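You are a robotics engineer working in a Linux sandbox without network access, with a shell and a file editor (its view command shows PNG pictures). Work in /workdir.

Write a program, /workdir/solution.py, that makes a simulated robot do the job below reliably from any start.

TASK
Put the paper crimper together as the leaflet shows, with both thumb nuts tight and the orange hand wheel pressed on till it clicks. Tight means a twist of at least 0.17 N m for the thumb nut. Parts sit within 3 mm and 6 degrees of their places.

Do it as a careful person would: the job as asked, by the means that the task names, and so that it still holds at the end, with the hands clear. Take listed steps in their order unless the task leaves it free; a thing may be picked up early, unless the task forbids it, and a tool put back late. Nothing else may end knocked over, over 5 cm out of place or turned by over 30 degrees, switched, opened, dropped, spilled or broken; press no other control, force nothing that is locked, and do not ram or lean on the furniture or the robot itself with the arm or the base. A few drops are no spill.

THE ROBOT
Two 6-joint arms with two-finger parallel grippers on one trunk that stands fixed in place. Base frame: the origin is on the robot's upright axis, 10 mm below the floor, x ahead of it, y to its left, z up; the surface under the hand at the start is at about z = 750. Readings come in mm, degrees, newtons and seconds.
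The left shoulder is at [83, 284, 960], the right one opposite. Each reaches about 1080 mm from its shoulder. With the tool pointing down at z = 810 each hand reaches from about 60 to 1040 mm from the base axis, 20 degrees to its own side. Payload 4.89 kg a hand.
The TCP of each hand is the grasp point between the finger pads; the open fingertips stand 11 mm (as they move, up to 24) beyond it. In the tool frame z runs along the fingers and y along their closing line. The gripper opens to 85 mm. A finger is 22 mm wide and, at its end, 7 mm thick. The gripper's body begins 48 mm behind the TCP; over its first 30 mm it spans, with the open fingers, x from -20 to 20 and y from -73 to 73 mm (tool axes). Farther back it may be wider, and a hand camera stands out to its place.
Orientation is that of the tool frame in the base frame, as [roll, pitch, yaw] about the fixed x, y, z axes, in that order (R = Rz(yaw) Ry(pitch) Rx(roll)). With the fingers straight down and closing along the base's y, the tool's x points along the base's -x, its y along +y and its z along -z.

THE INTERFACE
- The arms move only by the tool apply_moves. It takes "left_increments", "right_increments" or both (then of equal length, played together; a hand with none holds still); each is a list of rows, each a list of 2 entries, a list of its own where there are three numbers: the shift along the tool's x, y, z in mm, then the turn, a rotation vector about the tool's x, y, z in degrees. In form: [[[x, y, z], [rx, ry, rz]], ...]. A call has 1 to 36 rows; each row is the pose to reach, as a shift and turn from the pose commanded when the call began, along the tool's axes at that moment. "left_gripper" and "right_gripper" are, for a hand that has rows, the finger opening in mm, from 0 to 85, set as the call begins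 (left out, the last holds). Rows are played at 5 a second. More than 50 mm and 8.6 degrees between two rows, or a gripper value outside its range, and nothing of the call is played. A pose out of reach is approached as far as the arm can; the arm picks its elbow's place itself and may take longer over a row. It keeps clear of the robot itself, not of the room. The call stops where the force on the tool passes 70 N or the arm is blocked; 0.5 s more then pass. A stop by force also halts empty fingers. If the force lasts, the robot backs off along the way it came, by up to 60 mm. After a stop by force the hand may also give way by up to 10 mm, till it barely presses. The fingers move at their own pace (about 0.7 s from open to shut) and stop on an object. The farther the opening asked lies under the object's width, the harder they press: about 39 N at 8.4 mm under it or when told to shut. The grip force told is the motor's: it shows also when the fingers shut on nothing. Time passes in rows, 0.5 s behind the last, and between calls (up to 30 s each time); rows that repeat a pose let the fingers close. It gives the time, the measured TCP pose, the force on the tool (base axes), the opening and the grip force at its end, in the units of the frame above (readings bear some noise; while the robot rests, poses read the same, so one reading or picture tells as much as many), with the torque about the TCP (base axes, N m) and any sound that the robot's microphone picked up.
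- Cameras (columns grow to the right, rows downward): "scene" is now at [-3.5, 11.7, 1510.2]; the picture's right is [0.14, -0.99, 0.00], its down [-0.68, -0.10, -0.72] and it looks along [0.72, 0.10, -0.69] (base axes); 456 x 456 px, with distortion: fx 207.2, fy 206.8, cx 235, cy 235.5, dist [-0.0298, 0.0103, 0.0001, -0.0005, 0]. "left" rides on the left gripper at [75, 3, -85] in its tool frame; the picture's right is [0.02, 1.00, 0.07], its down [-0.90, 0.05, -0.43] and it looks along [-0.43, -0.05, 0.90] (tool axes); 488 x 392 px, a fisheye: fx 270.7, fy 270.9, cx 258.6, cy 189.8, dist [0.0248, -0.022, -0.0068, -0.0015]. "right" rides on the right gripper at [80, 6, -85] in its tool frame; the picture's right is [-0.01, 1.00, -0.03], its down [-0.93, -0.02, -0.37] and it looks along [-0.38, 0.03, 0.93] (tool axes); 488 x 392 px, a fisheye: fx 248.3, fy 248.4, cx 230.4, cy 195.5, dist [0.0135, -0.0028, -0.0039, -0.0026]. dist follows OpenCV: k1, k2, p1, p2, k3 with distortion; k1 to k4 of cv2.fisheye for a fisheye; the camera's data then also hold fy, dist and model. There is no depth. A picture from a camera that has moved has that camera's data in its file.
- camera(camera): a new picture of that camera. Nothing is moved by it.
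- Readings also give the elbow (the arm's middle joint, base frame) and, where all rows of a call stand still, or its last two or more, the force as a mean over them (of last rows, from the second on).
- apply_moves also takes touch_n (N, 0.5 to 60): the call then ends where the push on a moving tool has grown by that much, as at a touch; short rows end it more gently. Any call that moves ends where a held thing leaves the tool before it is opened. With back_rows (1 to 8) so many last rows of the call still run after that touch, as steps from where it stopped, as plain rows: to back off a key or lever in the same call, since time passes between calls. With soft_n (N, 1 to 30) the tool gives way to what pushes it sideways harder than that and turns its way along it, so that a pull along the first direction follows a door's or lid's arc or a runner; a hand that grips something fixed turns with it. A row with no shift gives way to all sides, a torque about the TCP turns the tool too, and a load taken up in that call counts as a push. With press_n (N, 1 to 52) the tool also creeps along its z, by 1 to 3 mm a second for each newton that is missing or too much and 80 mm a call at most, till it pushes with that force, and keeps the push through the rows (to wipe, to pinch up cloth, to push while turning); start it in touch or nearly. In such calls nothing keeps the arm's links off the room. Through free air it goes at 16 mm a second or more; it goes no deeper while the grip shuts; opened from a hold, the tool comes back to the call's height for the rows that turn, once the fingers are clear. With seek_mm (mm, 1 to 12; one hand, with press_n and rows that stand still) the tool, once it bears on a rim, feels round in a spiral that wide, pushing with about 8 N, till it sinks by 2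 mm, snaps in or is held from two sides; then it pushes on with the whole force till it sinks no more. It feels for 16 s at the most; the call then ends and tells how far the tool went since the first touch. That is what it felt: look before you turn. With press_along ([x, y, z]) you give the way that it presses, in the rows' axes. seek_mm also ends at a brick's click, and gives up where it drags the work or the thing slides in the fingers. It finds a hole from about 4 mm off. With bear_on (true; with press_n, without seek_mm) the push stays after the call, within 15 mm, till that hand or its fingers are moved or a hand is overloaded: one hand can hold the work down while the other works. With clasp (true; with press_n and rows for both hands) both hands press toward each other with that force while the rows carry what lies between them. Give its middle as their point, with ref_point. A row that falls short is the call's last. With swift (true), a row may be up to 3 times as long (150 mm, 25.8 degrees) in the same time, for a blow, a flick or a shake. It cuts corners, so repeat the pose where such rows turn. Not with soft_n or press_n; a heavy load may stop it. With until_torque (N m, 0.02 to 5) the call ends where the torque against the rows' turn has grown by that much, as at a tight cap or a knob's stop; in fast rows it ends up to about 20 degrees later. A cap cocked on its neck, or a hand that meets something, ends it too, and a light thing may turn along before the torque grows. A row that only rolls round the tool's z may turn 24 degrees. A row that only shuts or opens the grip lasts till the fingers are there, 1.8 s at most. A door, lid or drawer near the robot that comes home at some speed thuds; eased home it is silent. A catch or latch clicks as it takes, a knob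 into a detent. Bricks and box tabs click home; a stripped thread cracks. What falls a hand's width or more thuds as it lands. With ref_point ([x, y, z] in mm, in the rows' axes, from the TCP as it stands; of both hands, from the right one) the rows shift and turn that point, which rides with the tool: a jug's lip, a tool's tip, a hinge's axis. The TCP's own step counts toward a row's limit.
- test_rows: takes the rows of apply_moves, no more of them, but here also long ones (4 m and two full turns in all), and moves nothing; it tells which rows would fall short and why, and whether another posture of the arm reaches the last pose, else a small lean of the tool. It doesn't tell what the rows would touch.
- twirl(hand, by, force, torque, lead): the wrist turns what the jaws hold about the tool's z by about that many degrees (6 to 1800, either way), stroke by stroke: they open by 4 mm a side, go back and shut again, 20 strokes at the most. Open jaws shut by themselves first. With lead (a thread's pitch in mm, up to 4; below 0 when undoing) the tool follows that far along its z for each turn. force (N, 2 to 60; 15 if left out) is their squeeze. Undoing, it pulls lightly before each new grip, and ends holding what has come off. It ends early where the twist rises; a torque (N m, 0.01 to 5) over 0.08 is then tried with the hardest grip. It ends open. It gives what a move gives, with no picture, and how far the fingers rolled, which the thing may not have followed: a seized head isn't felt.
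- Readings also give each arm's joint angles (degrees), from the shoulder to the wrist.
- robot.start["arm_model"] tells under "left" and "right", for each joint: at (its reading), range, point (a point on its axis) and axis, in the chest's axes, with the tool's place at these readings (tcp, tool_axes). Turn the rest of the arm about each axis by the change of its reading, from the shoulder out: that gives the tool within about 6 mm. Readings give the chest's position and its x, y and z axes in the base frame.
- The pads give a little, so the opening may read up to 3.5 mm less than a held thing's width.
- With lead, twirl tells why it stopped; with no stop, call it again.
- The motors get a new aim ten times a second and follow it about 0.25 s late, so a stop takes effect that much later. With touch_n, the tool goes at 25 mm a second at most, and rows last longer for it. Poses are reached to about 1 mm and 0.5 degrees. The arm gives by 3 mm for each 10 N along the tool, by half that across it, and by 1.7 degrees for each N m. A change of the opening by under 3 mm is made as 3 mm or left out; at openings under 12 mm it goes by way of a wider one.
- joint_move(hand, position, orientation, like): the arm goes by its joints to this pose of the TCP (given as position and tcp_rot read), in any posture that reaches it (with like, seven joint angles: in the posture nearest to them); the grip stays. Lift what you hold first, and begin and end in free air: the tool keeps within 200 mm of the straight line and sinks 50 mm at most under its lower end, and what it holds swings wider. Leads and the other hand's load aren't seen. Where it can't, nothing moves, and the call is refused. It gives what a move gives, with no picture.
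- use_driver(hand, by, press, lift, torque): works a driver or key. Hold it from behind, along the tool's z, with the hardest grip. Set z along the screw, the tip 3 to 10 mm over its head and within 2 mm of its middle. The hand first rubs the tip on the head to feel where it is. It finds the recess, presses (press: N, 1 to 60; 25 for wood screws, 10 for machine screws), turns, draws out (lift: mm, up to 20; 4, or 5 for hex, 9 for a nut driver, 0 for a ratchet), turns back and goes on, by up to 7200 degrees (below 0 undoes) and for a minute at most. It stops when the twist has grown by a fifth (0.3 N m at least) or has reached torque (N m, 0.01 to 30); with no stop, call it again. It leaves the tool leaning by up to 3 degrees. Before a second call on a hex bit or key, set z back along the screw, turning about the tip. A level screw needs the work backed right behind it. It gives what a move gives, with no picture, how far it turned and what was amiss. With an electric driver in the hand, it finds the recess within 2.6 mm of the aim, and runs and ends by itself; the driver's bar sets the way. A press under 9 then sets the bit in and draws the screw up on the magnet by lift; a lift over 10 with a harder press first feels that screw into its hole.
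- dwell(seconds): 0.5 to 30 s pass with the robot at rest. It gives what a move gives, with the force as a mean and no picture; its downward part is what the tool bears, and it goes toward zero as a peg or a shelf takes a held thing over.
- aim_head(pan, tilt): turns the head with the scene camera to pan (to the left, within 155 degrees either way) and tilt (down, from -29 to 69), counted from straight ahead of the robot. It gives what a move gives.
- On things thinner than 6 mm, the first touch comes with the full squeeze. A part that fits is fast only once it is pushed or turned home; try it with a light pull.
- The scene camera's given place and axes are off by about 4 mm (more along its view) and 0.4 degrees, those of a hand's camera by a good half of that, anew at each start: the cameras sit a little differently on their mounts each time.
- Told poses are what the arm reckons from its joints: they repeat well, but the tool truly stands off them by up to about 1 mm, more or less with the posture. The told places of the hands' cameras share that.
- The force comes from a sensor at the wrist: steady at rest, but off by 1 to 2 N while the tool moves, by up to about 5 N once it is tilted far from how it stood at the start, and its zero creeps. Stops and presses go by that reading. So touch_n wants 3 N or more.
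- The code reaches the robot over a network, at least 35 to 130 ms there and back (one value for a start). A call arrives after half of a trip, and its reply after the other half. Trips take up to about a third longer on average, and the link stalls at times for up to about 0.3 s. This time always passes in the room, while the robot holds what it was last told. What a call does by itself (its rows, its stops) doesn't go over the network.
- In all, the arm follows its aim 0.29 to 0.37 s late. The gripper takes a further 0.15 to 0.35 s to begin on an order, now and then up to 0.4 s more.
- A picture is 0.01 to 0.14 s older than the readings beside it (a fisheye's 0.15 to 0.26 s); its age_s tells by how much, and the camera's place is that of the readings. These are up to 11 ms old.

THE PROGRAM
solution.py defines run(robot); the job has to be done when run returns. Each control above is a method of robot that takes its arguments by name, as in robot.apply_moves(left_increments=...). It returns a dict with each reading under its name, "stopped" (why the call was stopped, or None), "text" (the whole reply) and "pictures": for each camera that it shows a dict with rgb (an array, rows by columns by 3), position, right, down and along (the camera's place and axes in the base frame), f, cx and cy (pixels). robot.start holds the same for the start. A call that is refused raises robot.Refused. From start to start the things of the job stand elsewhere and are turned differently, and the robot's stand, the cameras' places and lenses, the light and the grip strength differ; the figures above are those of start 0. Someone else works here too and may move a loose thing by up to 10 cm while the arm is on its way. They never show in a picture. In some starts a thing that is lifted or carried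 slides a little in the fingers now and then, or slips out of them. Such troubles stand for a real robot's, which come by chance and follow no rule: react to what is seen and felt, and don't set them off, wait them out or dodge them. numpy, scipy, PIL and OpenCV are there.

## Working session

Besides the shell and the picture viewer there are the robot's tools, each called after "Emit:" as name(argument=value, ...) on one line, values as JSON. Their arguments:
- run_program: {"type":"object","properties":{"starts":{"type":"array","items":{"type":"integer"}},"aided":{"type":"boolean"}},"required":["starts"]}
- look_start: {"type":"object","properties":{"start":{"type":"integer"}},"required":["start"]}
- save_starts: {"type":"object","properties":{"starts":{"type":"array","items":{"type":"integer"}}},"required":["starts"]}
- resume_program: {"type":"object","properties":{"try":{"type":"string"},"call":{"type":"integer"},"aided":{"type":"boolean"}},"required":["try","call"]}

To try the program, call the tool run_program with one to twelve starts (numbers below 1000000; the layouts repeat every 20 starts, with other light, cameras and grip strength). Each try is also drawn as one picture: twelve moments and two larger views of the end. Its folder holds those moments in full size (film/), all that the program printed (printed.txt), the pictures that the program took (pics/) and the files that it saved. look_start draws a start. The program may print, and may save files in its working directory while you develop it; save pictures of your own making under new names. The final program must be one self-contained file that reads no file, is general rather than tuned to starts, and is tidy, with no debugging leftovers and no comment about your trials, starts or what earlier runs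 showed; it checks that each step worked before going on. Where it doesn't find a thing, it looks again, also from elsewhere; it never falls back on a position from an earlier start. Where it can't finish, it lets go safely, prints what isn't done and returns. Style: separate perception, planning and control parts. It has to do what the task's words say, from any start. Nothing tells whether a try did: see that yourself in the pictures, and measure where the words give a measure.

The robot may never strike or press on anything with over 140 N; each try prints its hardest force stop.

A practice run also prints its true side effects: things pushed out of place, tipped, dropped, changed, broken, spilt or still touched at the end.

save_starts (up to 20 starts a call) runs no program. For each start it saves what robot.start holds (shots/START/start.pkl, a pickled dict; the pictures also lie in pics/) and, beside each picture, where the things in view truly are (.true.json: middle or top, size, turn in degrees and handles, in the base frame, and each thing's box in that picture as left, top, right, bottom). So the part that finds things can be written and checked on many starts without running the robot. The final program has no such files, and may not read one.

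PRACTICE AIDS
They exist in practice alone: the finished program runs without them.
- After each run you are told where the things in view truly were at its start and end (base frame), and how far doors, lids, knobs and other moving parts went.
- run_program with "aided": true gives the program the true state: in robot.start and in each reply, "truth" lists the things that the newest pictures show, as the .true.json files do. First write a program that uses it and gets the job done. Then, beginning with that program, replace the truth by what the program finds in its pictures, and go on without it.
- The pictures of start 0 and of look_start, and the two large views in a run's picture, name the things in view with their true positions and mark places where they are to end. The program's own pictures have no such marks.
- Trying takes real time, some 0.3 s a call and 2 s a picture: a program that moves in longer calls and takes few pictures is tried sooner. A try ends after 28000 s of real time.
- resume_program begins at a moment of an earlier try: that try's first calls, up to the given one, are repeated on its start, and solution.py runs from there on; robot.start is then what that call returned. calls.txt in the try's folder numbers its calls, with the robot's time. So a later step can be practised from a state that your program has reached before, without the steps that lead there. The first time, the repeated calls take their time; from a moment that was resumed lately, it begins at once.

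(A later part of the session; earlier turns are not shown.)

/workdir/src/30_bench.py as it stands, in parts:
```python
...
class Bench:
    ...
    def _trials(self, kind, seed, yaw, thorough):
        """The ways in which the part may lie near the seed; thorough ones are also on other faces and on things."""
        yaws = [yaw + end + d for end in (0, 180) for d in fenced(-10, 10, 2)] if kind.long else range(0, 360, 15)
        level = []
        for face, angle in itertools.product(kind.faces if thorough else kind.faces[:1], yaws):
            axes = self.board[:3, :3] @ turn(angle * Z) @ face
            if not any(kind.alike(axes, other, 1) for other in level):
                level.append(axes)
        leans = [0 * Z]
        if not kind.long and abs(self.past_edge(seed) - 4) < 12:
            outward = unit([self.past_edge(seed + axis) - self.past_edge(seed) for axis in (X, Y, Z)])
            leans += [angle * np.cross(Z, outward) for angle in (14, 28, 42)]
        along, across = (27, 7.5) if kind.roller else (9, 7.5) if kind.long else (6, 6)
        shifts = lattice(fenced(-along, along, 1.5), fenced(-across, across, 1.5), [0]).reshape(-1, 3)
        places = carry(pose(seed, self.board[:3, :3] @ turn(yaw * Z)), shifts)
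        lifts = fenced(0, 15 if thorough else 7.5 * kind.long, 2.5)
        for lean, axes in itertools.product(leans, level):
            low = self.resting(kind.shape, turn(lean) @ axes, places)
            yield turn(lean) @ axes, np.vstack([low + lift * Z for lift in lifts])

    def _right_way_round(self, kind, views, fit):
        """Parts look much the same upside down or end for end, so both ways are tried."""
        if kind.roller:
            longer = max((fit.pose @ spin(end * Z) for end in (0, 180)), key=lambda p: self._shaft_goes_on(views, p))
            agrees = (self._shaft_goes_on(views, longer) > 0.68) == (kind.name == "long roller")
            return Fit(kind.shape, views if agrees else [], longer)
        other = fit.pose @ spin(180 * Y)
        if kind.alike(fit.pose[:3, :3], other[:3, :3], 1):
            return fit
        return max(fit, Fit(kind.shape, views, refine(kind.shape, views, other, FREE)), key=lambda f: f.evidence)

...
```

```bash
cd /workdir && cat src/40_planning.py src/50_control.py
```

```text
# ======================================================================================
# Planning: how to take a part, and where to lay it down
# ======================================================================================

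DOWN = np.diag([-1.0, 1.0, -1.0])
HOVER = 55.0
RELEASE = 7.0
MOST_LEAN = 62.0


class Setback(Exception):
    """A step did not work out."""


def pointing(yaw, tilt=0.0):
    """Tool axes: fingers down, tilted toward the camera's side, and the whole turned about the upright."""
    return turn(yaw * Z) @ turn(tilt * Y) @ DOWN


def lean_and_yaw(axes):
    """Tool axes as a turn about the upright followed by a lean (a level rotation vector)."""
    lean = unit(np.cross(-Z, axes[:, 2])) * angle_between(-Z, axes[:, 2])
    return lean, heading((turn(-lean) @ axes @ DOWN)[:, 0])


def lean_of(tool):
    return angle_between(tool[:3, 2], -Z)


def backed(tool, distance):
    return tool @ pose(-distance * Z)


class Grip:
    """A way to hold a part: the tool's pose in the part's axes, and the width between the fingers."""

    def __init__(self, kind, pinch, flip, tilt, depth, aside):
        self.width = float(kind.size @ pinch)
        axes = pointing(heading(pinch) - 90 + flip, tilt)
        self.tool = pose(axes @ (aside, 0, depth - tip_reach(self.width)), axes)
        self.cost = abs(aside) * (0.25 if kind.long else 0.6) - 0.7 * depth


def grips(kind, pinches, flips, tilts, asides):
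    deepest = 3 if kind.name in (NUT, WHEEL) else 7
    depths = [depth for depth in (7, 5, 3, 1.5, 0, -1.5) if (4 if kind.roller else -2) < depth <= deepest]
    return [Grip(kind, *choice) for choice in itertools.product(pinches, flips, tilts, depths, asides)]


class Pick:
    """A grip on a part where it lies; for a part to be laid down again, also the tool's pose there."""

    def __init__(self, part, twin, grip, cost):
        self.part, self.pose, self.grip, self.cost = part, part.pose @ twin, grip, cost
        self.tool = self.pose @ grip.tool
        self.opening, self.goal = None, None


class Room:
    """How much room a hand has among the things on the bench."""

    def __init__(self, bench, but=None):
        self.bench = bench
        self.points = np.vstack([carry(place, shape.skin) for shape, place in bench.bodies(but)]
                                + [carry(bench.board, rest.skin(3)) for rest in bench.board_shape.solids[1:]])

    def around(self, tool, opening):
        shape = hand_shape(round(opening))
        skin = carry(inverse(self.bench.board) @ tool, shape.skin)
        height = skin[:, 2] + BOARD_THICKNESS * self.bench.scale
        # The leaflet stands behind the board and leans back.
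        before_leaflet = BOARD_HALF[1] * self.bench.scale + 10 + 0.62 * np.maximum(height, 60) - skin[:, 1]
        room = min(height.min(), before_leaflet.min(), self.bench.board_shape.solids[0].distance(skin).min())
        return room if room < 0 else min(room, shape.distance(carry(inverse(tool), self.points)).min())

    def on_the_way(self, tool, opening):
        room = math.inf
        for distance in (0, 20, HOVER):
            room = room if room < 0 else min(room, self.around(backed(tool, distance), opening))
        return room

    def free_spots(self, side):
        """Places on the board near its middle or toward that side, the most open ones first."""
        xs, ys = -side * fenced(0, 250, 15) if side else fenced(-60, 60, 15), fenced(-125, 40, 15)
        spots = carry(self.bench.board, self.bench.scale * lattice(xs, ys, [0]).reshape(-1, 3))
        reach = np.linalg.norm(spots[:, None, :2] - self.points[None, ::3, :2], axis=-1)
        return spots[np.argsort(-(reach - 0.5 * (self.points[::3, 2] - spots[0, 2])).min(1))]


class Planner:
    def __init__(self, bench):
        self.bench = bench
        self.tried = []

    def within_reach(self, hand, tool):
        outward = unit((tool[:3, 3] - hand.shoulder) * (1, 1, 0))
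        return lean_of(tool) < MOST_LEAN and tool[:3, 2] @ outward > -0.6 and abs(hand.wrist_turn(tool)) < 160

    def for_seat(self, hand, part, seat):
        """The best pick with which the hand can also bring the part into its seat, if there is one."""
        kind, room = part.kind, Room(self.bench, part)
        flips, tilts = ([0], [-25]) if kind.name == WHEEL else ([0, 180], [0])
        asides = (0, -10, 10, -20, 20) if kind.long else (0,)
        picks = []
        for grip in grips(kind, kind.pinches[:1], flips, tilts, asides):
            tool = self.bench.frame @ seat @ grip.tool
            spare = room.on_the_way(tool, grip.width + RELEASE)
            if spare > 1.0 and abs(hand.wrist_turn(tool)) < 160:
                cost = grip.cost + 1.2 * max(3.5 - spare, 0) + abs(hand.wrist_turn(tool)) / 50
                picks += [Pick(part, twin, grip, cost) for twin in kind.twins]
        return self._best(hand, room, picks, lambda pick: True)

    def for_laying(self, hand, part, side):
        """The best pick with which to lay the part on a free spot, nearer to its right way up, if there is one."""
        kind, room = part.kind, Room(self.bench, part)
        asides = (0, -12, 12, -24, 24) if kind.long else (0, -4, 4, -8, 8)
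        upright = max((part.pose @ twin)[2, 2] for twin in kind.twins)
        for face in kind.faces:
            if face[2, 2] < min(upright + 0.3, 0.9):
                continue
            choice = [grip for grip in grips(kind, kind.pinches, (0, 180), range(0, 360, 15), asides)
                      if lean_of(pose(axes=face) @ grip.tool) < MOST_LEAN]
            picks = [Pick(part, twin, grip, grip.cost + lean_of(pose(axes=face) @ grip.tool) / 10)
                     for grip in choice for twin in kind.twins]
            goal = functools.lru_cache(None)(lambda grip: self.laying(hand, room, kind, face, grip.tool, grip.width, side))
            pick = self._best(hand, room, picks, lambda pick: goal(pick.grip) is not None)
            if pick is not None:
                pick.goal = goal(pick.grip)
                return pick
        return None

    def laying(self, hand, room, kind, face, hold, width, side):
        """A tool pose that sets a part, held so, on this face on a free spot, if there is one."""
        for spot in room.free_spots(side)[:12:3]:
            lying = pose(self.bench.resting(kind.shape, face, spot[None])[0], self.bench.board[:3, :3] @ face)
            places = [moved(lying, vector=yaw * Z) for yaw in range(0, 360, 30)]
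            for place in sorted(places, key=lambda p: abs(hand.wrist_turn(p @ hold))):
                if (self.within_reach(hand, place @ hold) and room.on_the_way(place @ hold, width + RELEASE) > 1.0
                        and kind.shape.distance(carry(inverse(place), room.points)).min() > 6
                        and self.bench.past_edge(carry(place, kind.shape.skin)).max() < 0):
                    return place @ hold
        return None

    def _best(self, hand, room, picks, acceptable):
        picks = [pick for pick in picks if pick.tool[2, 2] < -0.4 and self.within_reach(hand, pick.tool)]
        for pick in picks:
            pick.cost += lean_of(pick.tool) / 8 + abs(hand.wrist_turn(pick.tool)) / 100
            pick.cost += 2 * (np.trace(hand.pose[:3, :3].T @ pick.tool[:3, :3]) < 2.97)
            pick.cost += 4 * sum(max(gap(pick.tool, tool)) < 6 for tool in self.tried)
        best, least = None, math.inf
        for pick in sorted(picks, key=lambda pick: pick.cost):
            if pick.cost >= least:
                break
            for slack in (14, 9, 5):
                opening = min(pick.grip.width + slack, 85)
                spare = min(room.around(pick.tool, pick.grip.width), room.on_the_way(pick.tool, opening))
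                cost = pick.cost + 1.2 * max(3 - spare, 0) + (14 - slack) / 5
                if spare > 0.7 and cost < least and acceptable(pick):
                    best, least, pick.opening = pick, cost, opening
        return best


# ======================================================================================
# Control: one hand's moves and senses
# ======================================================================================

WIDE_OPEN = 85.0
GIVE = np.array([0.15, 0.15, 0.3])  # mm that an arm yields per newton along its tool's axes


class Link:
    """The robot, with its latest readings and all that it has heard."""

    def __init__(self, robot):
        self.robot, self.readings, self.sounds = robot, robot.start, []

    def do(self, action, **arguments):
        """Tells whether the robot stopped before the action's end."""
        try:
            self.readings = getattr(self.robot, action)(**arguments)
        except self.robot.Refused as refusal:
            raise Setback(f"the robot refused: {refusal}") from refusal
        if self.readings.get("heard"):
            self.sounds.append(str(self.readings["heard"]))
        return bool(self.readings["stopped"])

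    def picture(self, camera):
        return self.robot.camera(camera=camera)["pictures"][camera]


class Hand:
    def __init__(self, link, arm):
        self.link, self.arm = link, arm
        self.name, self.side = (("left", 1), ("right", -1))[arm]
        start = link.robot.start
        self.shoulder = np.array(start["arm_model"][self.name]["point"][0]) + start["chest position"]
        self.offset, self.mount_error = np.zeros(3), np.eye(4)
        self.mount = inverse(self.pose) @ told_camera(start["pictures"][self.name])

    def reading(self, name):
        return np.array(self.link.readings[f"{self.name}_{name}"], float)

    @property
    def pose(self):
        axes = Rotation.from_euler("xyz", self.reading("tcp_rot"), degrees=True).as_matrix()
        return pose(self.offset + self.reading("position"), axes)

    @property
    def opening(self):
        return float(np.clip(self.reading("grip_width"), 0, WIDE_OPEN))

    @property
    def force(self):
        return self.reading("wrist_force")

    def wrist_turn(self, tool):
        """How far the wrist stands from the middle of its range at this pose."""
        return wrap(lean_and_yaw(tool[:3, :3])[1] - heading(tool[:3, 3] - self.shoulder))

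    def way(self, start, goal, step):
        """Poses along a straight line, the wrist turning by way of the middle of its range."""
        (lean0, yaw0), (lean1, yaw1) = lean_and_yaw(start[:3, :3]), lean_and_yaw(goal[:3, :3])
        swing = self.wrist_turn(goal) - self.wrist_turn(start)
        swing += wrap(yaw1 - yaw0 - swing)
        angle = math.hypot(swing, np.linalg.norm(lean1 - lean0))
        count = max(1, math.ceil(gap(start, goal)[0] / step), math.ceil(angle / 7))
        return [pose(start[:3, 3] + t * (goal[:3, 3] - start[:3, 3]),
                     turn(lean0 + t * (lean1 - lean0)) @ pointing(yaw0 + t * swing))
                for t in np.arange(1, count + 1) / count]

    def rows(self, poses):
        back = inverse(self.pose)
        return [[(back @ p)[:3, 3].tolist(), turn_vector((back @ p)[:3, :3]).tolist()] for p in poses]

    def play(self, poses, opening=None, **options):
        """Goes through the poses. Tells whether the robot stopped on the way."""
        for first in range(0, len(poses), 30):
            batch = poses[first:first + 30]
            arguments = {self.name + "_increments": self.rows(self.way(self.pose, batch[0], 48)[:-1] + batch)}
            if opening is not None:
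                arguments[self.name + "_gripper"] = float(np.clip(opening, 0, WIDE_OPEN))
            if self.link.do("apply_moves", **arguments, **options):
                return True
        return False

    def go(self, *goals, step=40.0, rest=1, opening=None):
        """Moves through free air, by straight lines from goal to goal."""
        poses = [self.pose]
        for goal in goals:
            poses += self.way(poses[-1], goal, step) + [goal]
        stopped = self.play(poses[1:] + [goals[-1]] * (rest - 1), opening)
        distance, angle = gap(self.pose, goals[-1])
        if stopped:
            raise Setback(f"the {self.name} hand was stopped: {self.link.readings['stopped']}")
        if distance > 8 or angle > 4:
            raise Setback(f"the {self.name} hand fell short by {distance:.0f} mm and {angle:.0f} degrees")

    def settle(self, goal):
        """Moves a short way, and makes up for what the arm falls short by."""
        for _ in range(3):
            distance, angle = gap(self.pose, goal)
            if distance < 0.2 and angle < 0.15:
                break
            self.go(goal, step=10, rest=2)

    def feel(self, shift, force, step=2.0):
        """Moves until the push grows by that force. Tells whether it did."""
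        goal = moved(self.pose, shift)
        return self.play(self.way(self.pose, goal, step) + [goal], touch_n=force)

    def grip(self, opening):
        self.play([self.pose], opening)
        self.rest()

    def rest(self):
        self.link.do("dwell", seconds=0.5)

    def aiming(self, target, distance, axes):
        """The tool pose with these axes whose camera looks at the target from that far."""
        return pose(target - axes @ carry(self.mount, distance * Z), axes)

    def look(self):
        data = self.link.picture(self.name)
        camera = moved(told_camera(data) @ self.mount_error, self.offset)
        return View(Picture(data), camera, [(gripper_shape(self.opening), self.pose)])
```

```bash
cd /workdir && cat src/60_job.py dev.py
```

```text
# ======================================================================================
# The job
# ======================================================================================

TABLE_HEIGHT = 755.0
TRAVEL_HEIGHT = 165.0
MOST_TRIES = 9


class Load:
    """A part in a hand, with its pose in the tool's axes."""

    def __init__(self, hand, kind, held):
        self.hand, self.kind, self.held, self.width = hand, kind, held, hand.opening

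    @property
    def pose(self):
        return self.hand.pose @ self.held

    def tool_for(self, place):
        return place @ inverse(self.held)

    def check(self):
        if self.hand.opening < self.width - 3:
            raise Setback(f"the {self.kind.name} has left the fingers")

    def look(self):
        """A view past the part. The part's pose in the fingers is taken anew from it."""
        self.check()
        view, shape = self.hand.look(), self.kind.shape
        own = [view.relative_to(self.hand.pose)]
        fit = Fit(shape, own, refine(shape, own, self.held, [1.5, 0.3, 0.1, 0.2, 0.3, 0.3]))
        if fit.support < 0.62 or gap(fit.pose, self.held)[0] > 1.5:
            places = self.held[:3, 3] + lattice(fenced(-12, 12, 1), [0], fenced(-6, 12, 1.5)).reshape(-1, 3)
            trials = [(turn(angle * Y) @ self.held[:3, :3], places) for angle in fenced(-24, 24, 4)]
            slid = match(shape, own, trials, [3, 0.3, 3, 0.2, 5, 0.3])
            fit = slid if slid.support > fit.support + 0.02 else fit
        log('held', self, fit)
        if fit.support < 0.45:
            raise Setback(f"the {self.kind.name} does not sit in the fingers as it should")
        self.held = fit.pose
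        return view.past([(shape, self.pose)])


class Job:
    def __init__(self, robot):
        self.link = Link(robot)
        self.left, self.right = self.hands = [Hand(self.link, 0), Hand(self.link, 1)]
        self.bench = self.planner = self.load = None

    def run(self):
        self.take_stock()
        for kind in self.bench.kinds:
            for _ in kind.seats:
                self.persist(kind)
        self.clear_hands()

    # ---------------------------------------------------------------------- getting about

    def lifted(self, tool):
        return moved(tool, max(self.bench.board[2, 3] + TRAVEL_HEIGHT - tool[2, 3], 0) * Z)

    def travel(self, hand, goal, opening=None):
        """Goes up, across and down."""
        stops = [self.lifted(hand.pose), self.lifted(goal), goal]
        hand.go(*[b for a, b in zip([hand.pose] + stops, stops) if b is goal or max(gap(a, b)) > 1], rest=2, opening=opening)

    def park(self, hand):
        spot = pose(self.bench.board[:3, 3] + (-60, 320 * hand.side, 290), DOWN)
        if gap(hand.pose, spot)[0] > 10:
            self.travel(hand, spot)

    def make_way_for(self, hand):
        self.park(self.hands[1 - hand.arm])

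    def clear_hands(self):
        for hand in sorted(self.hands, key=lambda h: h.pose[2, 3]):
            self.park(hand)

    def hand_near(self, place):
        return self.left if place[1] > self.bench.board[1, 3] else self.right

    def look_at(self, hand, target, distance, yaw, tilt):
        axes = pointing(heading(self.bench.board[:3, 1]) + yaw * hand.side, tilt)
        self.travel(hand, self.lifted(hand.aiming(target, distance, axes)), WIDE_OPEN)
        return hand.look()

    def survey(self, hand, variant=0):
        """Views of this hand's half of the board."""
        spots = (((70, 85, 0, -5), (70, -125, 0, 0), (250, -125, 0, 15), (250, 85, 0, 0), (210, 70, -70, 0)),
                 ((40, 110, 70, -10), (40, -150, 70, 0), (200, -150, -70, 0), (330, -40, 30, -5), (200, 110, -70, -10)))
        return [self.look_at(hand, carry(self.bench.board, (-x * hand.side, y + 30, 0)), 290, yaw, tilt)
                for x, y, yaw, tilt in spots[variant]]

    # ---------------------------------------------------------------------- finding things

    def take_stock(self):
        """Finds the board and the frame, gauges the cameras on the frame, and finds the parts."""
        self.bench = Bench(*self.glance(), 1.0)
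        self.clear_hands()
        calibration = None
        for hand in self.hands:
            middle = self.bench.frame[:3, 3] + 40 * Z
            views = [self.look_at(hand, middle, *aim) for aim in ((230, -80, -20), (200, -30, 20), (260, 30, -25), (200, 80, 15))]
            if calibration is None:
                fit, scale = find_frame(views, self.bench.frame[:3, 3], (0.92, 0.97, 1.02), fenced(-20, 20, 4))
                if fit is None:
                    raise Setback("the frame is not to be seen")
                calibration = Calibration(fit.pose, scale)
            calibration.views += [(hand.arm, view) for view in views + self.survey(hand)]
            calibration.fit((5, 4, 3, 3, 2, 2))
            calibration.touches[hand.arm] = self.touch_pedestal(hand, calibration)
            self.park(hand)
        calibration.fit((2, 2, 1.5))
        for hand in self.hands:
            hand.offset, hand.mount_error = calibration.offsets[hand.arm], calibration.mount_error(hand.arm)
        views = [calibration.corrected(*entry) for entry in calibration.views]
        board = moved(self.bench.board, (calibration.frame[2, 3] - self.bench.board[2, 3]) * Z)
        board = refine(board_shape().scaled(calibration.scale), views, board, [30, 30, 0.01, 0.01, 0.01, 5], (16, 12, 8, 4, 2))
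        self.bench = Bench(board, calibration.frame, calibration.scale)
        self.planner = Planner(self.bench)
        log('cal', self, calibration)
        if not self.bench.track_frame(views):
            raise Setback("the frame's edges are not to be made out")
        self.bench.update(views)

    def glance(self):
        for pan, tilt in ((0, 50), (0, 40), (25, 50), (-25, 50)):
            self.link.do("aim_head", pan=pan, tilt=tilt)
            data = self.link.picture("scene")
            layout = rough_layout(View(Picture(data), told_camera(data)), TABLE_HEIGHT)
            if layout:
                return layout
        raise Setback("the board with the frame is not to be seen")

    def touch_pedestal(self, hand, calibration):
        top = carry(calibration.frame, calibration.scale * np.array([0, PEDESTAL_Y, PEDESTAL_TOP]))
        self.travel(hand, pose(top + (tip_reach(0) + 12) * Z, pointing(heading(calibration.frame[:3, 1]))), 0)
        if not hand.feel(-22 * Z, 4, 1.5):
            raise Setback("the frame's pedestal is not where it seemed to be")
        hand.play([moved(hand.pose, -Z)] * 2)
        return hand.pose[2, 3] - tip_reach(0)

    def find(self, kind):
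        """A loose part of this kind; if none is known, the hands look round."""
        for variant, hand in itertools.product((0, 1), sorted(self.hands, key=lambda h: h.pose[2, 3])):
            if any(part.kind is kind for part in self.bench.loose):
                break
            self.make_way_for(hand)
            views = self.survey(hand, variant)
            self.bench.track_frame(views)
            self.bench.update(views)
        for part in self.bench.loose:
            if part.kind is kind:
                return part
        raise Setback(f"no {kind.name} is to be seen")

    # ---------------------------------------------------------------------- one part

    def open_seats(self, kind):
        return [seat for seat in kind.seats if not any(seat is taken for _, taken in self.bench.fitted)]

    def persist(self, kind):
        """Fits one more part of this kind, starting over after setbacks."""
        done = len(self.bench.fitted)
        self.planner.tried.clear()
        for _ in range(MOST_TRIES):
            try:
                self.attempt(kind)
            except Setback as setback:
                print(f"{kind.name}: {setback}; trying again")
                self.recover()
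            if len(self.bench.fitted) > done:
                return
        raise Setback(f"the {kind.name} could not be fitted")

    def attempt(self, kind):
        """Brings a part into its seat or, if it lies awkwardly, to a better place."""
        part = self.find(kind)
        hand = self.right if kind.name == WHEEL and self.hand_near(part.place - 90 * Y) is self.right else self.hand_near(part.place)
        seat = min(self.open_seats(kind), key=lambda s: s[0, 3] * hand.side)
        self.make_way_for(hand)
        pick = self.approach(hand, part, seat)
        self.take(hand, pick)
        if pick.goal is not None:
            self.lay_down(pick.goal)
            return
        if kind.name == WHEEL:
            self.press_wheel_on(seat)
        elif kind.name == NUT:
            self.screw_nut_on(seat)
        else:
            self.insert(seat, 1.6)
            self.let_go()
        self.confirm(hand, kind, seat)

    def plan(self, hand, part, seat):
        handing_over = part.kind.name == WHEEL and hand is self.left
        pick = None if handing_over else self.planner.for_seat(hand, part, seat)
        pick = pick or self.planner.for_laying(hand, part, 0 if handing_over else hand.side)
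        if pick is None:
            raise Setback(f"there is no room to grip the {part.kind.name}")
        return pick

    def approach(self, hand, part, seat):
        """Looks at the part from close by, and ends with the open fingers over it."""
        for looks in range(3):
            pick = self.plan(hand, part, seat)
            hover = backed(pick.tool, HOVER)
            if looks and max(gap(hand.pose, hover)) < 14:
                return pick
            aside = pose(part.place, pointing(lean_and_yaw(hover[:3, :3])[1]))
            aside = min((aside @ pose((-30, 110 * side, 0)) for side in SIDES),
                        key=lambda p: np.linalg.norm(p[:3, 3] - carry(self.bench.board, (-120 * hand.side, -60, 0))))
            self.travel(hand, self.lifted(aside), WIDE_OPEN)
            views = [hand.look()]
            self.travel(hand, hover, pick.opening)
            views.append(hand.look())
            self.bench.update(views)
            if part not in self.bench.loose:
                raise Setback("it is not where it was")
        return self.plan(hand, part, seat)

    def take(self, hand, pick):
        kind = pick.part.kind
        self.planner.tried.append(pick.tool)
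        if max(gap(hand.pose, backed(pick.tool, HOVER))) > 14:
            self.travel(hand, backed(pick.tool, HOVER), pick.opening)
        hand.go(backed(pick.tool, HOVER - 15), opening=pick.opening)
        for distance in (8, 0):
            if hand.feel(backed(pick.tool, distance)[:3, 3] - hand.pose[:3, 3], 5, 5):
                raise Setback("the fingers met something")
        hand.grip(0)
        log('take', self, hand, pick)
        if not -3.5 < hand.opening - pick.grip.width < 1.5:
            hand.grip(pick.opening)
            raise Setback("the fingers did not close on it squarely")
        held = inverse(pick.grip.tool)
        held[[0, 2], 3] = (inverse(hand.pose) @ pick.pose)[[0, 2], 3]
        self.load = Load(hand, kind, held)
        self.bench.loose.remove(pick.part)
        hand.go(moved(hand.pose, 20 * Z), step=10)

    def let_go(self):
        self.load.hand.grip(self.load.width + RELEASE)
        self.load = None

    def lay_down(self, tool):
        load, hand = self.load, self.load.hand
        self.travel(hand, moved(tool, 20 * Z))
        load.check()
        hand.feel(-25 * Z, 4)
        self.bench.loose.append(Part(load.kind, load.pose))
        self.let_go()
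        hand.go(backed(hand.pose, 30), step=10)

    def sight_seat(self, seat, distance):
        """Holds the part that far before its seat, and measures both anew."""
        load, bench = self.load, self.bench

        def tool():
            return load.tool_for(bench.frame @ moved(seat, -distance * load.kind.way))

        views = []
        for place in (lambda: self.lifted(moved(tool(), 40 * Z)), tool):
            self.travel(load.hand, place())
            views.append(load.look())
            if not bench.track_frame(views):
                raise Setback("the frame is not where it was")

    def insert(self, seat, tolerance):
        """Brings the held part to its seat, or so near it; where it is held up, it tries a little to each side."""
        load, hand, kind = self.load, self.load.hand, self.load.kind
        self.sight_seat(seat, kind.lead + 16)
        goal, way = self.bench.frame @ seat, self.bench.frame[:3, :3] @ kind.way
        across = np.array([unit(np.cross(way, hand.pose[:3, 1])), hand.pose[:3, 1]])
        for nudge in ((0, 0), (1, 0), (-1, 0), (0, 1), (0, -1), (2, 0), (-2, 0)):
            tool = moved(load.tool_for(goal), 1.1 * np.array(nudge) @ across)
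            hand.settle(moved(tool, -(kind.lead + 4) * way))
            short = self.push_toward(tool, way, tolerance)
            log('insert', self, nudge, short)
            if short < tolerance:
                return
            hand.go(moved(hand.pose, (short - kind.lead - 4) * way), step=5)
        raise Setback("it does not go into its seat")

    def push_toward(self, tool, way, tolerance):
        """Pushes lightly for as long as the part gets on. Tells how far short of that tool pose it ends."""
        hand = self.load.hand
        short = (tool[:3, 3] - hand.pose[:3, 3]) @ way
        while True:
            hand.feel((short + 3) * way, 4)
            self.load.check()
            hand.play([moved(hand.pose, 1.5 * way)] * 2)
            before, short = short, (tool[:3, 3] - hand.pose[:3, 3]) @ way
            if short < tolerance or short > before - 0.7:
                return short

    def confirm(self, hand, kind, seat):
        """Draws the hand back, and sees that the part sits in its seat."""
        hand.go(moved(hand.pose, -(kind.lead + 20) * (self.bench.frame[:3, :3] @ kind.way)), step=15)
        if kind.name == WHEEL:
            self.left.go(moved(self.left.pose, -25 * self.bench.frame[:3, 0]), step=15)
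            self.park(self.left)
        self.travel(hand, self.lifted(hand.pose))
        if not self.see_seated(hand, kind, seat):
            raise Setback("it is not seen in its seat")

    def see_seated(self, hand, kind, seat):
        views = []
        for yaw in (-30, 50):
            views.append(self.look_at(hand, carry(self.bench.frame, seat[:3, 3] * 0.7), 200, yaw, 10))
            if self.bench.track_frame(views) and self.bench.is_seated(kind, seat, views):
                self.bench.fitted.append((kind, seat))
                return True
        return False

    # ---------------------------------------------------------------------- nuts and wheel

    def screw_nut_on(self, seat):
        hand, kind = self.load.hand, self.load.kind
        self.insert(seat, kind.lead - 3)
        centred = hand.pose @ pose(self.load.held[:3, 3] * (1, 1, 0))
        self.let_go()
        hand.settle(centred)
        for _ in range(6):
            if self.link.do("twirl", hand=hand.name, by=1800, lead=0.8, torque=0.06) and self.tighten(hand):
                return
        raise Setback("it does not come tight")

    def tighten(self, hand):
        """Turns the nut with a firm grip, bearing down so that the frame stays put. Tells whether it came tight."""
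        opening = hand.opening
        hand.go(moved(hand.pose, vector=(30 - hand.wrist_turn(hand.pose)) * Z), rest=2)
        idle, start = hand.reading("moment")[2], hand.pose
        hand.grip(0)
        hand.play([moved(hand.pose, -20 * GIVE[2] * share * Z) for share in (0.3, 0.7, 1, 1)])
        twist = 0.0
        while twist < 0.33 and gap(start, hand.pose)[1] < 40:
            hand.play([hand.pose @ spin(angle * Z) for angle in (1.5, 3, 3)])
            twist = hand.reading("moment")[2] - idle
            log('twist', gap(start, hand.pose)[1], twist, hand.force[2])
        hand.play([moved(hand.pose, 20 * GIVE[2] * Z)] * 2)
        hand.grip(opening)
        return twist > 0.24

    def press_wheel_on(self, seat):
        """Presses the wheel on with the right hand while the left fingertips back the shaft's other end."""
        frame, kind = self.bench.frame, self.load.kind
        end = pose(self.bench.scale * np.array([-SHORT_END, 0, LOWER_AXIS]), pointing(180, 60))
        self.travel(self.right, self.lifted(self.load.tool_for(frame @ moved(seat, 30 * X))))
        self.travel(self.left, frame @ moved(end, -12 * X) @ pose((-11, 0, -tip_reach(0))), 0)
        self.left.feel(16 * frame[:3, 0], 3, 1)
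        self.link.sounds.clear()
        self.insert(seat, kind.lead - 5)
        idle, steps = self.right.force, 0
        while not self.clicked() and (self.right.force - idle) @ frame[:3, 0] < 50 and steps < 18:
            self.squeeze(5)
            steps += 1
            log('press', self)
        self.squeeze(-(self.right.force - idle) @ frame[:3, 0] - 3)
        if not self.clicked():
            raise Setback("it did not click")
        self.let_go()

    def clicked(self):
        return any("snap" in sound or "click" in sound for sound in self.link.sounds)

    def squeeze(self, force):
        """Moves both hands toward each other along the shaft, by as much as they yield under this force."""
        rows = {}
        for hand in self.hands:
            shift = GIVE * (hand.side * force * self.bench.frame[:3, 0] @ hand.pose[:3, :3])
            rows[hand.name + "_increments"] = [[(share * shift).tolist(), [0, 0, 0]] for share in (0.5, 1, 1)]
        self.link.do("apply_moves", **rows)

    # ---------------------------------------------------------------------- after a setback

    def recover(self):
        """Lays down what is still held."""
        load = self.load
        if load is not None and load.hand.opening > 4:
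            room = Room(self.bench)
            tool = self.planner.laying(load.hand, room, load.kind, load.kind.faces[0], inverse(load.held), load.width, load.hand.side)
            self.lay_down(tool)
        self.load = None


def run(robot):
    Job(robot).run()


import pickle,time,traceback
np.set_printoptions(precision=1,suppress=True,linewidth=200)
_f=open('dev.txt','w'); _print=print; G=dict(n=0,views=[],t=0)
def out(*a): _print('[%d]'%G['n'],*a,file=_f,flush=True)
def print(*a): _print('[%d]'%G['n'],*a); out('!!',*a)
def extra(o): return [l for l in o['text'].split('\n') if not l.startswith(('left_','right_','chest','head pan','t:')) and 'joints allow' not in l and 'changed by as much' not in l]
_do=Link.do
def do(self,action,**kw):
    G['n']+=1; r=_do(self,action,**kw); ex=extra(self.readings)
    if ex: out('  ',action,self.readings['t'],ex)
    return r
Link.do=do
_pic=Link.picture
def picture(self,c): G['n']+=1; return _pic(self,c)
Link.picture=picture
_look=Hand.look
def look(self):
    v=_look(self); j=G['job']; b=j.bench
    G['views'].append(dict(n=G['n'],arm=self.arm,pic={q:getattr(v.picture,q) for q in('rgb','focal','centre','dist','fisheye')},camera=v.camera,tool=self.pose,w=self.opening,state=state(j))); return v
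Hand.look=look
def state(j):
    b=j.bench
    return dict(board=b.board,frame=b.frame,scale=b.scale,loose=[(p.kind.name,p.pose) for p in b.loose],fitted=[(k.name,[s is x for x in k.seats].index(True)) for k,s in b.fitted],load=j.load and (j.load.hand.arm,j.load.kind.name,j.load.held,j.load.width),hands=[{q:getattr(h,q) for q in('arm','name','side','shoulder','offset','mount_error','mount')} for h in j.hands])
def dpose(a,b): return '%s %s'%(b[:3,3]-a[:3,3],turn_vector(b[:3,:3]@a[:3,:3].T))
def log(what,*a):
    if what=='check':
        p,f,n=a
        if min(f.support,n.support)<.58 or gap(f.pose,p.pose)[0]>2: out('  check',p.kind.name,p.place,'sup %.2f %.2f'%(f.support,n.support),dpose(p.pose,f.pose))
    elif what=='seek':
        k,seed,th,f=a
        if f.support>.45: out('  seek',k.name,f.pose[:3,3],int(th),'sup %.2f tilt %.0f'%(f.support,angle_between(f.pose[:3,2],Z)))
    elif what=='frame': b,f=a; out('  frame',carry(inverse(b.frame),f.pose[:3,3])[:2],'%.1f sup %.2f'%(turn_vector(f.pose[:3,:3]@b.frame[:3,:3].T)[2],f.support))
    elif what=='seated': out('  seated',a[0].name,'sup %.2f d %.1f a %.1f'%(a[1].support,a[2],a[3]))
    elif what=='held': out('  held',a[0].kind.name,dpose(a[0].held,a[1].pose),'sup %.2f w %.1f'%(a[1].support,a[0].hand.opening))
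    elif what=='cal': out('cal',a[1].frame[:3,3],'%.4f'%a[1].scale,a[1].mounts.ravel(),a[1].offsets[0],carry(inverse(a[1].frame),a[0].bench.board[:3,3]))
    elif what=='take': j,h,p=a; out('TAKE',p.part.kind.name,h.name,p.part.place,'lean %.0f'%lean_of(p.tool),'hold',inverse(p.grip.tool)[:3,3],'open %.0f w %.1f/%.1f'%(p.opening,h.opening,p.grip.width),'err',carry(inverse(p.tool),h.pose[:3,3]),'LAY' if p.goal is not None else '')
    elif what=='insert': out('  insert',a[0].load.kind.name,a[1],'short %.1f'%a[2],a[0].load.hand.force)
    elif what=='press': out('  press',a[0].right.force@a[0].bench.frame[:3,:3],a[0].left.force@a[0].bench.frame[:3,:3])
    else: out('  ',what,*['%.2f'%x if isinstance(x,float) else x for x in a])
_att=Job.attempt
def attempt(self,kind):
    G.setdefault('states',{})[G['n']]=state(self); out('ATTEMPT',kind.name,'t',self.link.readings['t'],'cpu %.0f'%time.process_time()); return _att(self,kind)
Job.attempt=attempt
_init=Job.__init__
def init(self,robot): _init(self,robot); G['job']=self
Job.__init__=init
_run=run
def run(robot):
    try: _run(robot)
    finally: pickle.dump(dict(views=G['views'],states=G.get('states')),open('log.pkl','wb'))
```

```bash
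cd /workdir && sed -i 's/kind.alike(axes, other, 1)/kind.alike(axes, other)/; s/other\[:3, :3\], 1):/other[:3, :3]):/' src/30_bench.py && grep -n "alike" src/*.py && cat src/*.py dev.py > solution.py && python -c "import solution" && rm -f dev.txt
```

```text
src/10_kit.py:97:    def alike(self, a, b):
src/30_bench.py:228:            if not any(kind.alike(axes, other) for other in level):
src/30_bench.py:249:        if kind.alike(fit.pose[:3, :3], other[:3, :3]):
```

Emit:
run_program(starts=[0])

```text
start 0: the program crashed; ended at 491 s after 263 calls; force stops 0; side effects: the hand isn't clear of crimper drive; picture: runs/019_start0/film.png
truly, at the start (base frame, mm): brass bearing middle [504.0, 306.0, 768.0], turned 89.0 degrees; brass bearing middle [450.0, 8.0, 768.0], turned 163.0 degrees; white bearing middle [499.0, 165.0, 773.0], turned -143.0 degrees; white bearing middle [440.0, 115.0, 773.0], turned -56.0 degrees; black bearing middle [467.0, 74.0, 769.0], turned -26.0 degrees; black bearing middle [672.0, 114.0, 769.0], turned -48.0 degrees; long roller middle [595.0, 271.0, 776.0], turned 4.0 degrees; short roller middle [661.0, 283.0, 772.0], turned -25.0 degrees; crimper bridge middle [689.0, -156.0, 772.0], turned -84.0 degrees; feed plate middle [596.0, -120.0, 773.0], turned -89.0 degrees; hand wheel middle [489.0, -26.0, 771.0], turned -61.0 degrees; thumb nut middle [538.0, -70.0, 768.0], turned 70.0 degrees; thumb nut middle [532.0, -145.0, 768.0], turned -26.0 degrees; crimper frame middle [593.0, 60.0, 808.0], turned -86.0 degrees; blue project board middle [569.0, 58.0, 764.0], turned -86.0 degrees; leaflet middle [861.0, 76.0, 883.0], turned -81.0 degrees
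truly, at the end (base frame, mm): brass bearing middle [602.0, 117.0, 792.0], turned 94.0 degrees; brass bearing middle [611.0, 4.0, 792.0], turned 95.0 degrees; white bearing middle [499.0, 165.0, 773.0], turned -143.0 degrees; white bearing middle [440.0, 115.0, 773.0], turned -56.0 degrees; black bearing middle [467.0, 74.0, 769.0], turned -26.0 degrees; black bearing middle [672.0, 114.0, 769.0], turned -48.0 degrees; long roller middle [434.0, 278.0, 772.0], turned 4.0 degrees; short roller middle [661.0, 283.0, 772.0], turned -25.0 degrees; crimper bridge middle [689.0, -156.0, 772.0], turned -84.0 degrees; feed plate middle [563.0, 57.0, 810.0], turned -86.0 degrees; hand wheel middle [489.0, -26.0, 771.0], turned -61.0 degrees; thumb nut middle [538.0, -70.0, 768.0], turned 70.0 degrees; thumb nut middle [532.0, -145.0, 768.0], turned -26.0 degrees; blue project board middle [569.0, 58.0, 764.0], turned -86.0 degrees; crimper frame middle [593.0, 60.0, 808.0], turned -86.0 degrees
Traceback (most recent call last):
  File "solution.py", line 1659, in run
    try: _run(robot)
         ~~~~^^^^^^^
  File "solution.py", line 1608, in run
    Job(robot).run()
    ~~~~~~~~~~~~~~^^
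  File "solution.py", line 1273, in run
    self.persist(kind)
    ~~~~~~~~~~~~^^^^^^
  File "solution.py", line 1393, in persist
    raise Setback(f"the {kind.name} could not be fitted")
<run_path>.Setback: the long roller could not be fitted
```

```bash
cd /workdir && cut -c1-220 runs/019_start0/dev.txt
```

```text
[48] cal [606.7  60.8 761.1] 0.9460 [-1.   0.3  0.9 -0.   0.2  0.3  0.6  1.6  0.7 -0.  -0.   0.2] [-0.3  0.2 -0. ] [ -0.1 -38.   -0. ]
[48]   frame [0. 0.] -0.0 sup 0.77
[48]   seek bridge [ 689.  -156.4  771.8] 0 sup 0.81 tilt 0
[48]   seek long roller [594.5 278.6 776.3] 0 sup 0.66 tilt 1
[48]   seek short roller [660.9 283.3 772. ] 0 sup 0.67 tilt 0
[48]   seek feed plate [ 596.3 -120.5  773.2] 0 sup 0.81 tilt 0
[48]   seek hand wheel [488.6 -26.8 771.1] 0 sup 0.84 tilt 1
[48]   seek thumb nut [537.5 -70.  768.3] 0 sup 0.86 tilt 2
[48]   seek thumb nut [ 531.6 -144.7  768. ] 0 sup 0.83 tilt 2
[48]   seek brass bearing [450.6   8.  768.1] 0 sup 0.82 tilt 1
[48]   seek brass bearing [503.9 306.9 767.9] 0 sup 0.88 tilt 1
[48]   seek white bearing [498.6 165.6 773.1] 0 sup 0.82 tilt 1
[48]   seek white bearing [439.3 115.  772.9] 0 sup 0.80 tilt 0
[48]   seek black bearing [466.5  74.  769.3] 0 sup 0.82 tilt 1
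[48]   seek black bearing [672.  114.7 768.7] 0 sup 0.82 tilt 1
[48] ATTEMPT feed plate t 97.2 cpu 14
[57] TAKE feed plate right [ 596.2 -120.6  773.2] lean 1 hold [ 0.   0.  16.1] open 46 w 32.0/32.2 err [0.5 0.  0.3] 
[60]   held feed plate [-0.5  0.3  0. ] [-0.   0.2  0.1] sup 0.69 w 32.0
[60]   frame [-0.3  0.3] 0.0 sup 0.77
[62]   held feed plate [-0.1 -0.   0. ] [-0.   0.2  0.1] sup 0.74 w 32.0
[62]   frame [0.  0.1] 0.0 sup 0.74
[67]   insert feed plate (0, 0) short 0.5 [ 0.4 -0.4  3.1]
[73]   frame [ 0.4 -0.1] 0.1 sup 0.68
[73]   seated feed plate sup 0.85 d 0.3 a 0.1
[73] ATTEMPT brass bearing t 146.3 cpu 17
[82] TAKE brass bearing right [450.5   8.4 767.8] lean 0 hold [ 0.   0.  19.1] open 32 w 18.0/18.0 err [0.2 0.1 0.2] 
[85]   held brass bearing [-0.6  0.2  0. ] [ 0.  0. -0.] sup 0.79 w 18.0
[85]   frame [-0.2 -0. ] -0.0 sup 0.80
[87]   held brass bearing [0.2 0.1 0. ] [ 0.  0. -0.] sup 0.76 w 18.0
[87]   frame [-0.3  0.1] 0.1 sup 0.77
[92]   insert brass bearing (0, 0) short -0.0 [ 0.2 -0.2  2.6]
[98]   frame [-0.1 -0.2] -0.0 sup 0.74
[98]   seated brass bearing sup 0.83 d 0.7 a 0.3
[98] ATTEMPT brass bearing t 189.8 cpu 19
[103]   check short roller [660.9 283.3 772.1] sup 0.65 0.91 [-2.2 -1.3  3.7] [-0.7  0.3 -1.9]
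[108] TAKE brass bearing left [504.3 306.9 767.8] lean 0 hold [ 0.   0.  21.1] open 32 w 18.0/18.0 err [-0.  -0.1 -0.3] 
[111]   held brass bearing [-0.9 -0.1  0. ] [-0.   0.1  0.1] sup 0.85 w 18.0
[111]   frame [0.7 0.3] -0.4 sup 0.81
[113]   held brass bearing [-0.1  0.   0. ] [-0.  -0.   0.1] sup 0.80 w 18.0
[113]   frame [0.2 0. ] 0.0 sup 0.79
[120]   insert brass bearing (0, 0) short -0.0 [-0.1  0.3  2.9]
[126]   frame [-0.2 -0.4] -0.0 sup 0.79
[126]   seated brass bearing sup 0.92 d 0.4 a 0.6
[126] ATTEMPT long roller t 238.1 cpu 21
[130]   seek short roller [661.5 282.9 772.5] 0 sup 0.68 tilt 0
[135] TAKE long roller left [595.2 278.4 777. ] lean 1 hold [ 0.   0.  16.9] open 36 w 21.6/21.9 err [ 0.4 -0.5  0.3] LAY
[141] ATTEMPT long roller t 266.5 cpu 23
[150] TAKE long roller left [433.  286.  773.4] lean 1 hold [ 0.   0.  16.9] open 36 w 21.6/21.9 err [-0.3  0.1 -0.3] LAY
[156] ATTEMPT long roller t 293.5 cpu 25
[166] TAKE long roller left [433.2 284.8 774.6] lean 1 hold [ 0.   0.  16.9] open 36 w 21.6/21.9 err [-0.1  0.6  0.6] LAY
[172] ATTEMPT long roller t 325.5 cpu 28
[181] TAKE long roller left [433.9 285.4 774.5] lean 1 hold [12.   0.  16.9] open 36 w 21.6/21.9 err [ 0.  -0.3 -0.2] LAY
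[187] ATTEMPT long roller t 352.4 cpu 30
[196] TAKE long roller left [433.6 285.  774.9] lean 1 hold [-12.    0.   16.9] open 36 w 21.6/21.9 err [-0.7 -0.  -0.1] LAY
[202] ATTEMPT long roller t 378.7 cpu 32
[211] TAKE long roller left [433.7 284.7 774.2] lean 0 hold [ 0.   0.  16.9] open 36 w 21.6/21.9 err [-0.4  0.2  0.6] LAY
[217] ATTEMPT long roller t 405.4 cpu 35
[227] TAKE long roller left [433.1 286.1 773.7] lean 1 hold [12.   0.  16.9] open 36 w 21.6/21.9 err [ 0.  -0.5  0.4] LAY
[233] ATTEMPT long roller t 437.8 cpu 38
[242] TAKE long roller left [433.8 285.2 773.5] lean 1 hold [-12.    0.   16.9] open 36 w 21.6/21.9 err [ 0.2  0.3 -0.1] LAY
[248] ATTEMPT long roller t 464.4 cpu 40
[257] TAKE long roller left [433.6 284.4 772.1] lean 0 hold [ 0.   0.  16.9] open 36 w 21.6/21.9 err [-0.2  0.2 -0.5] LAY
```

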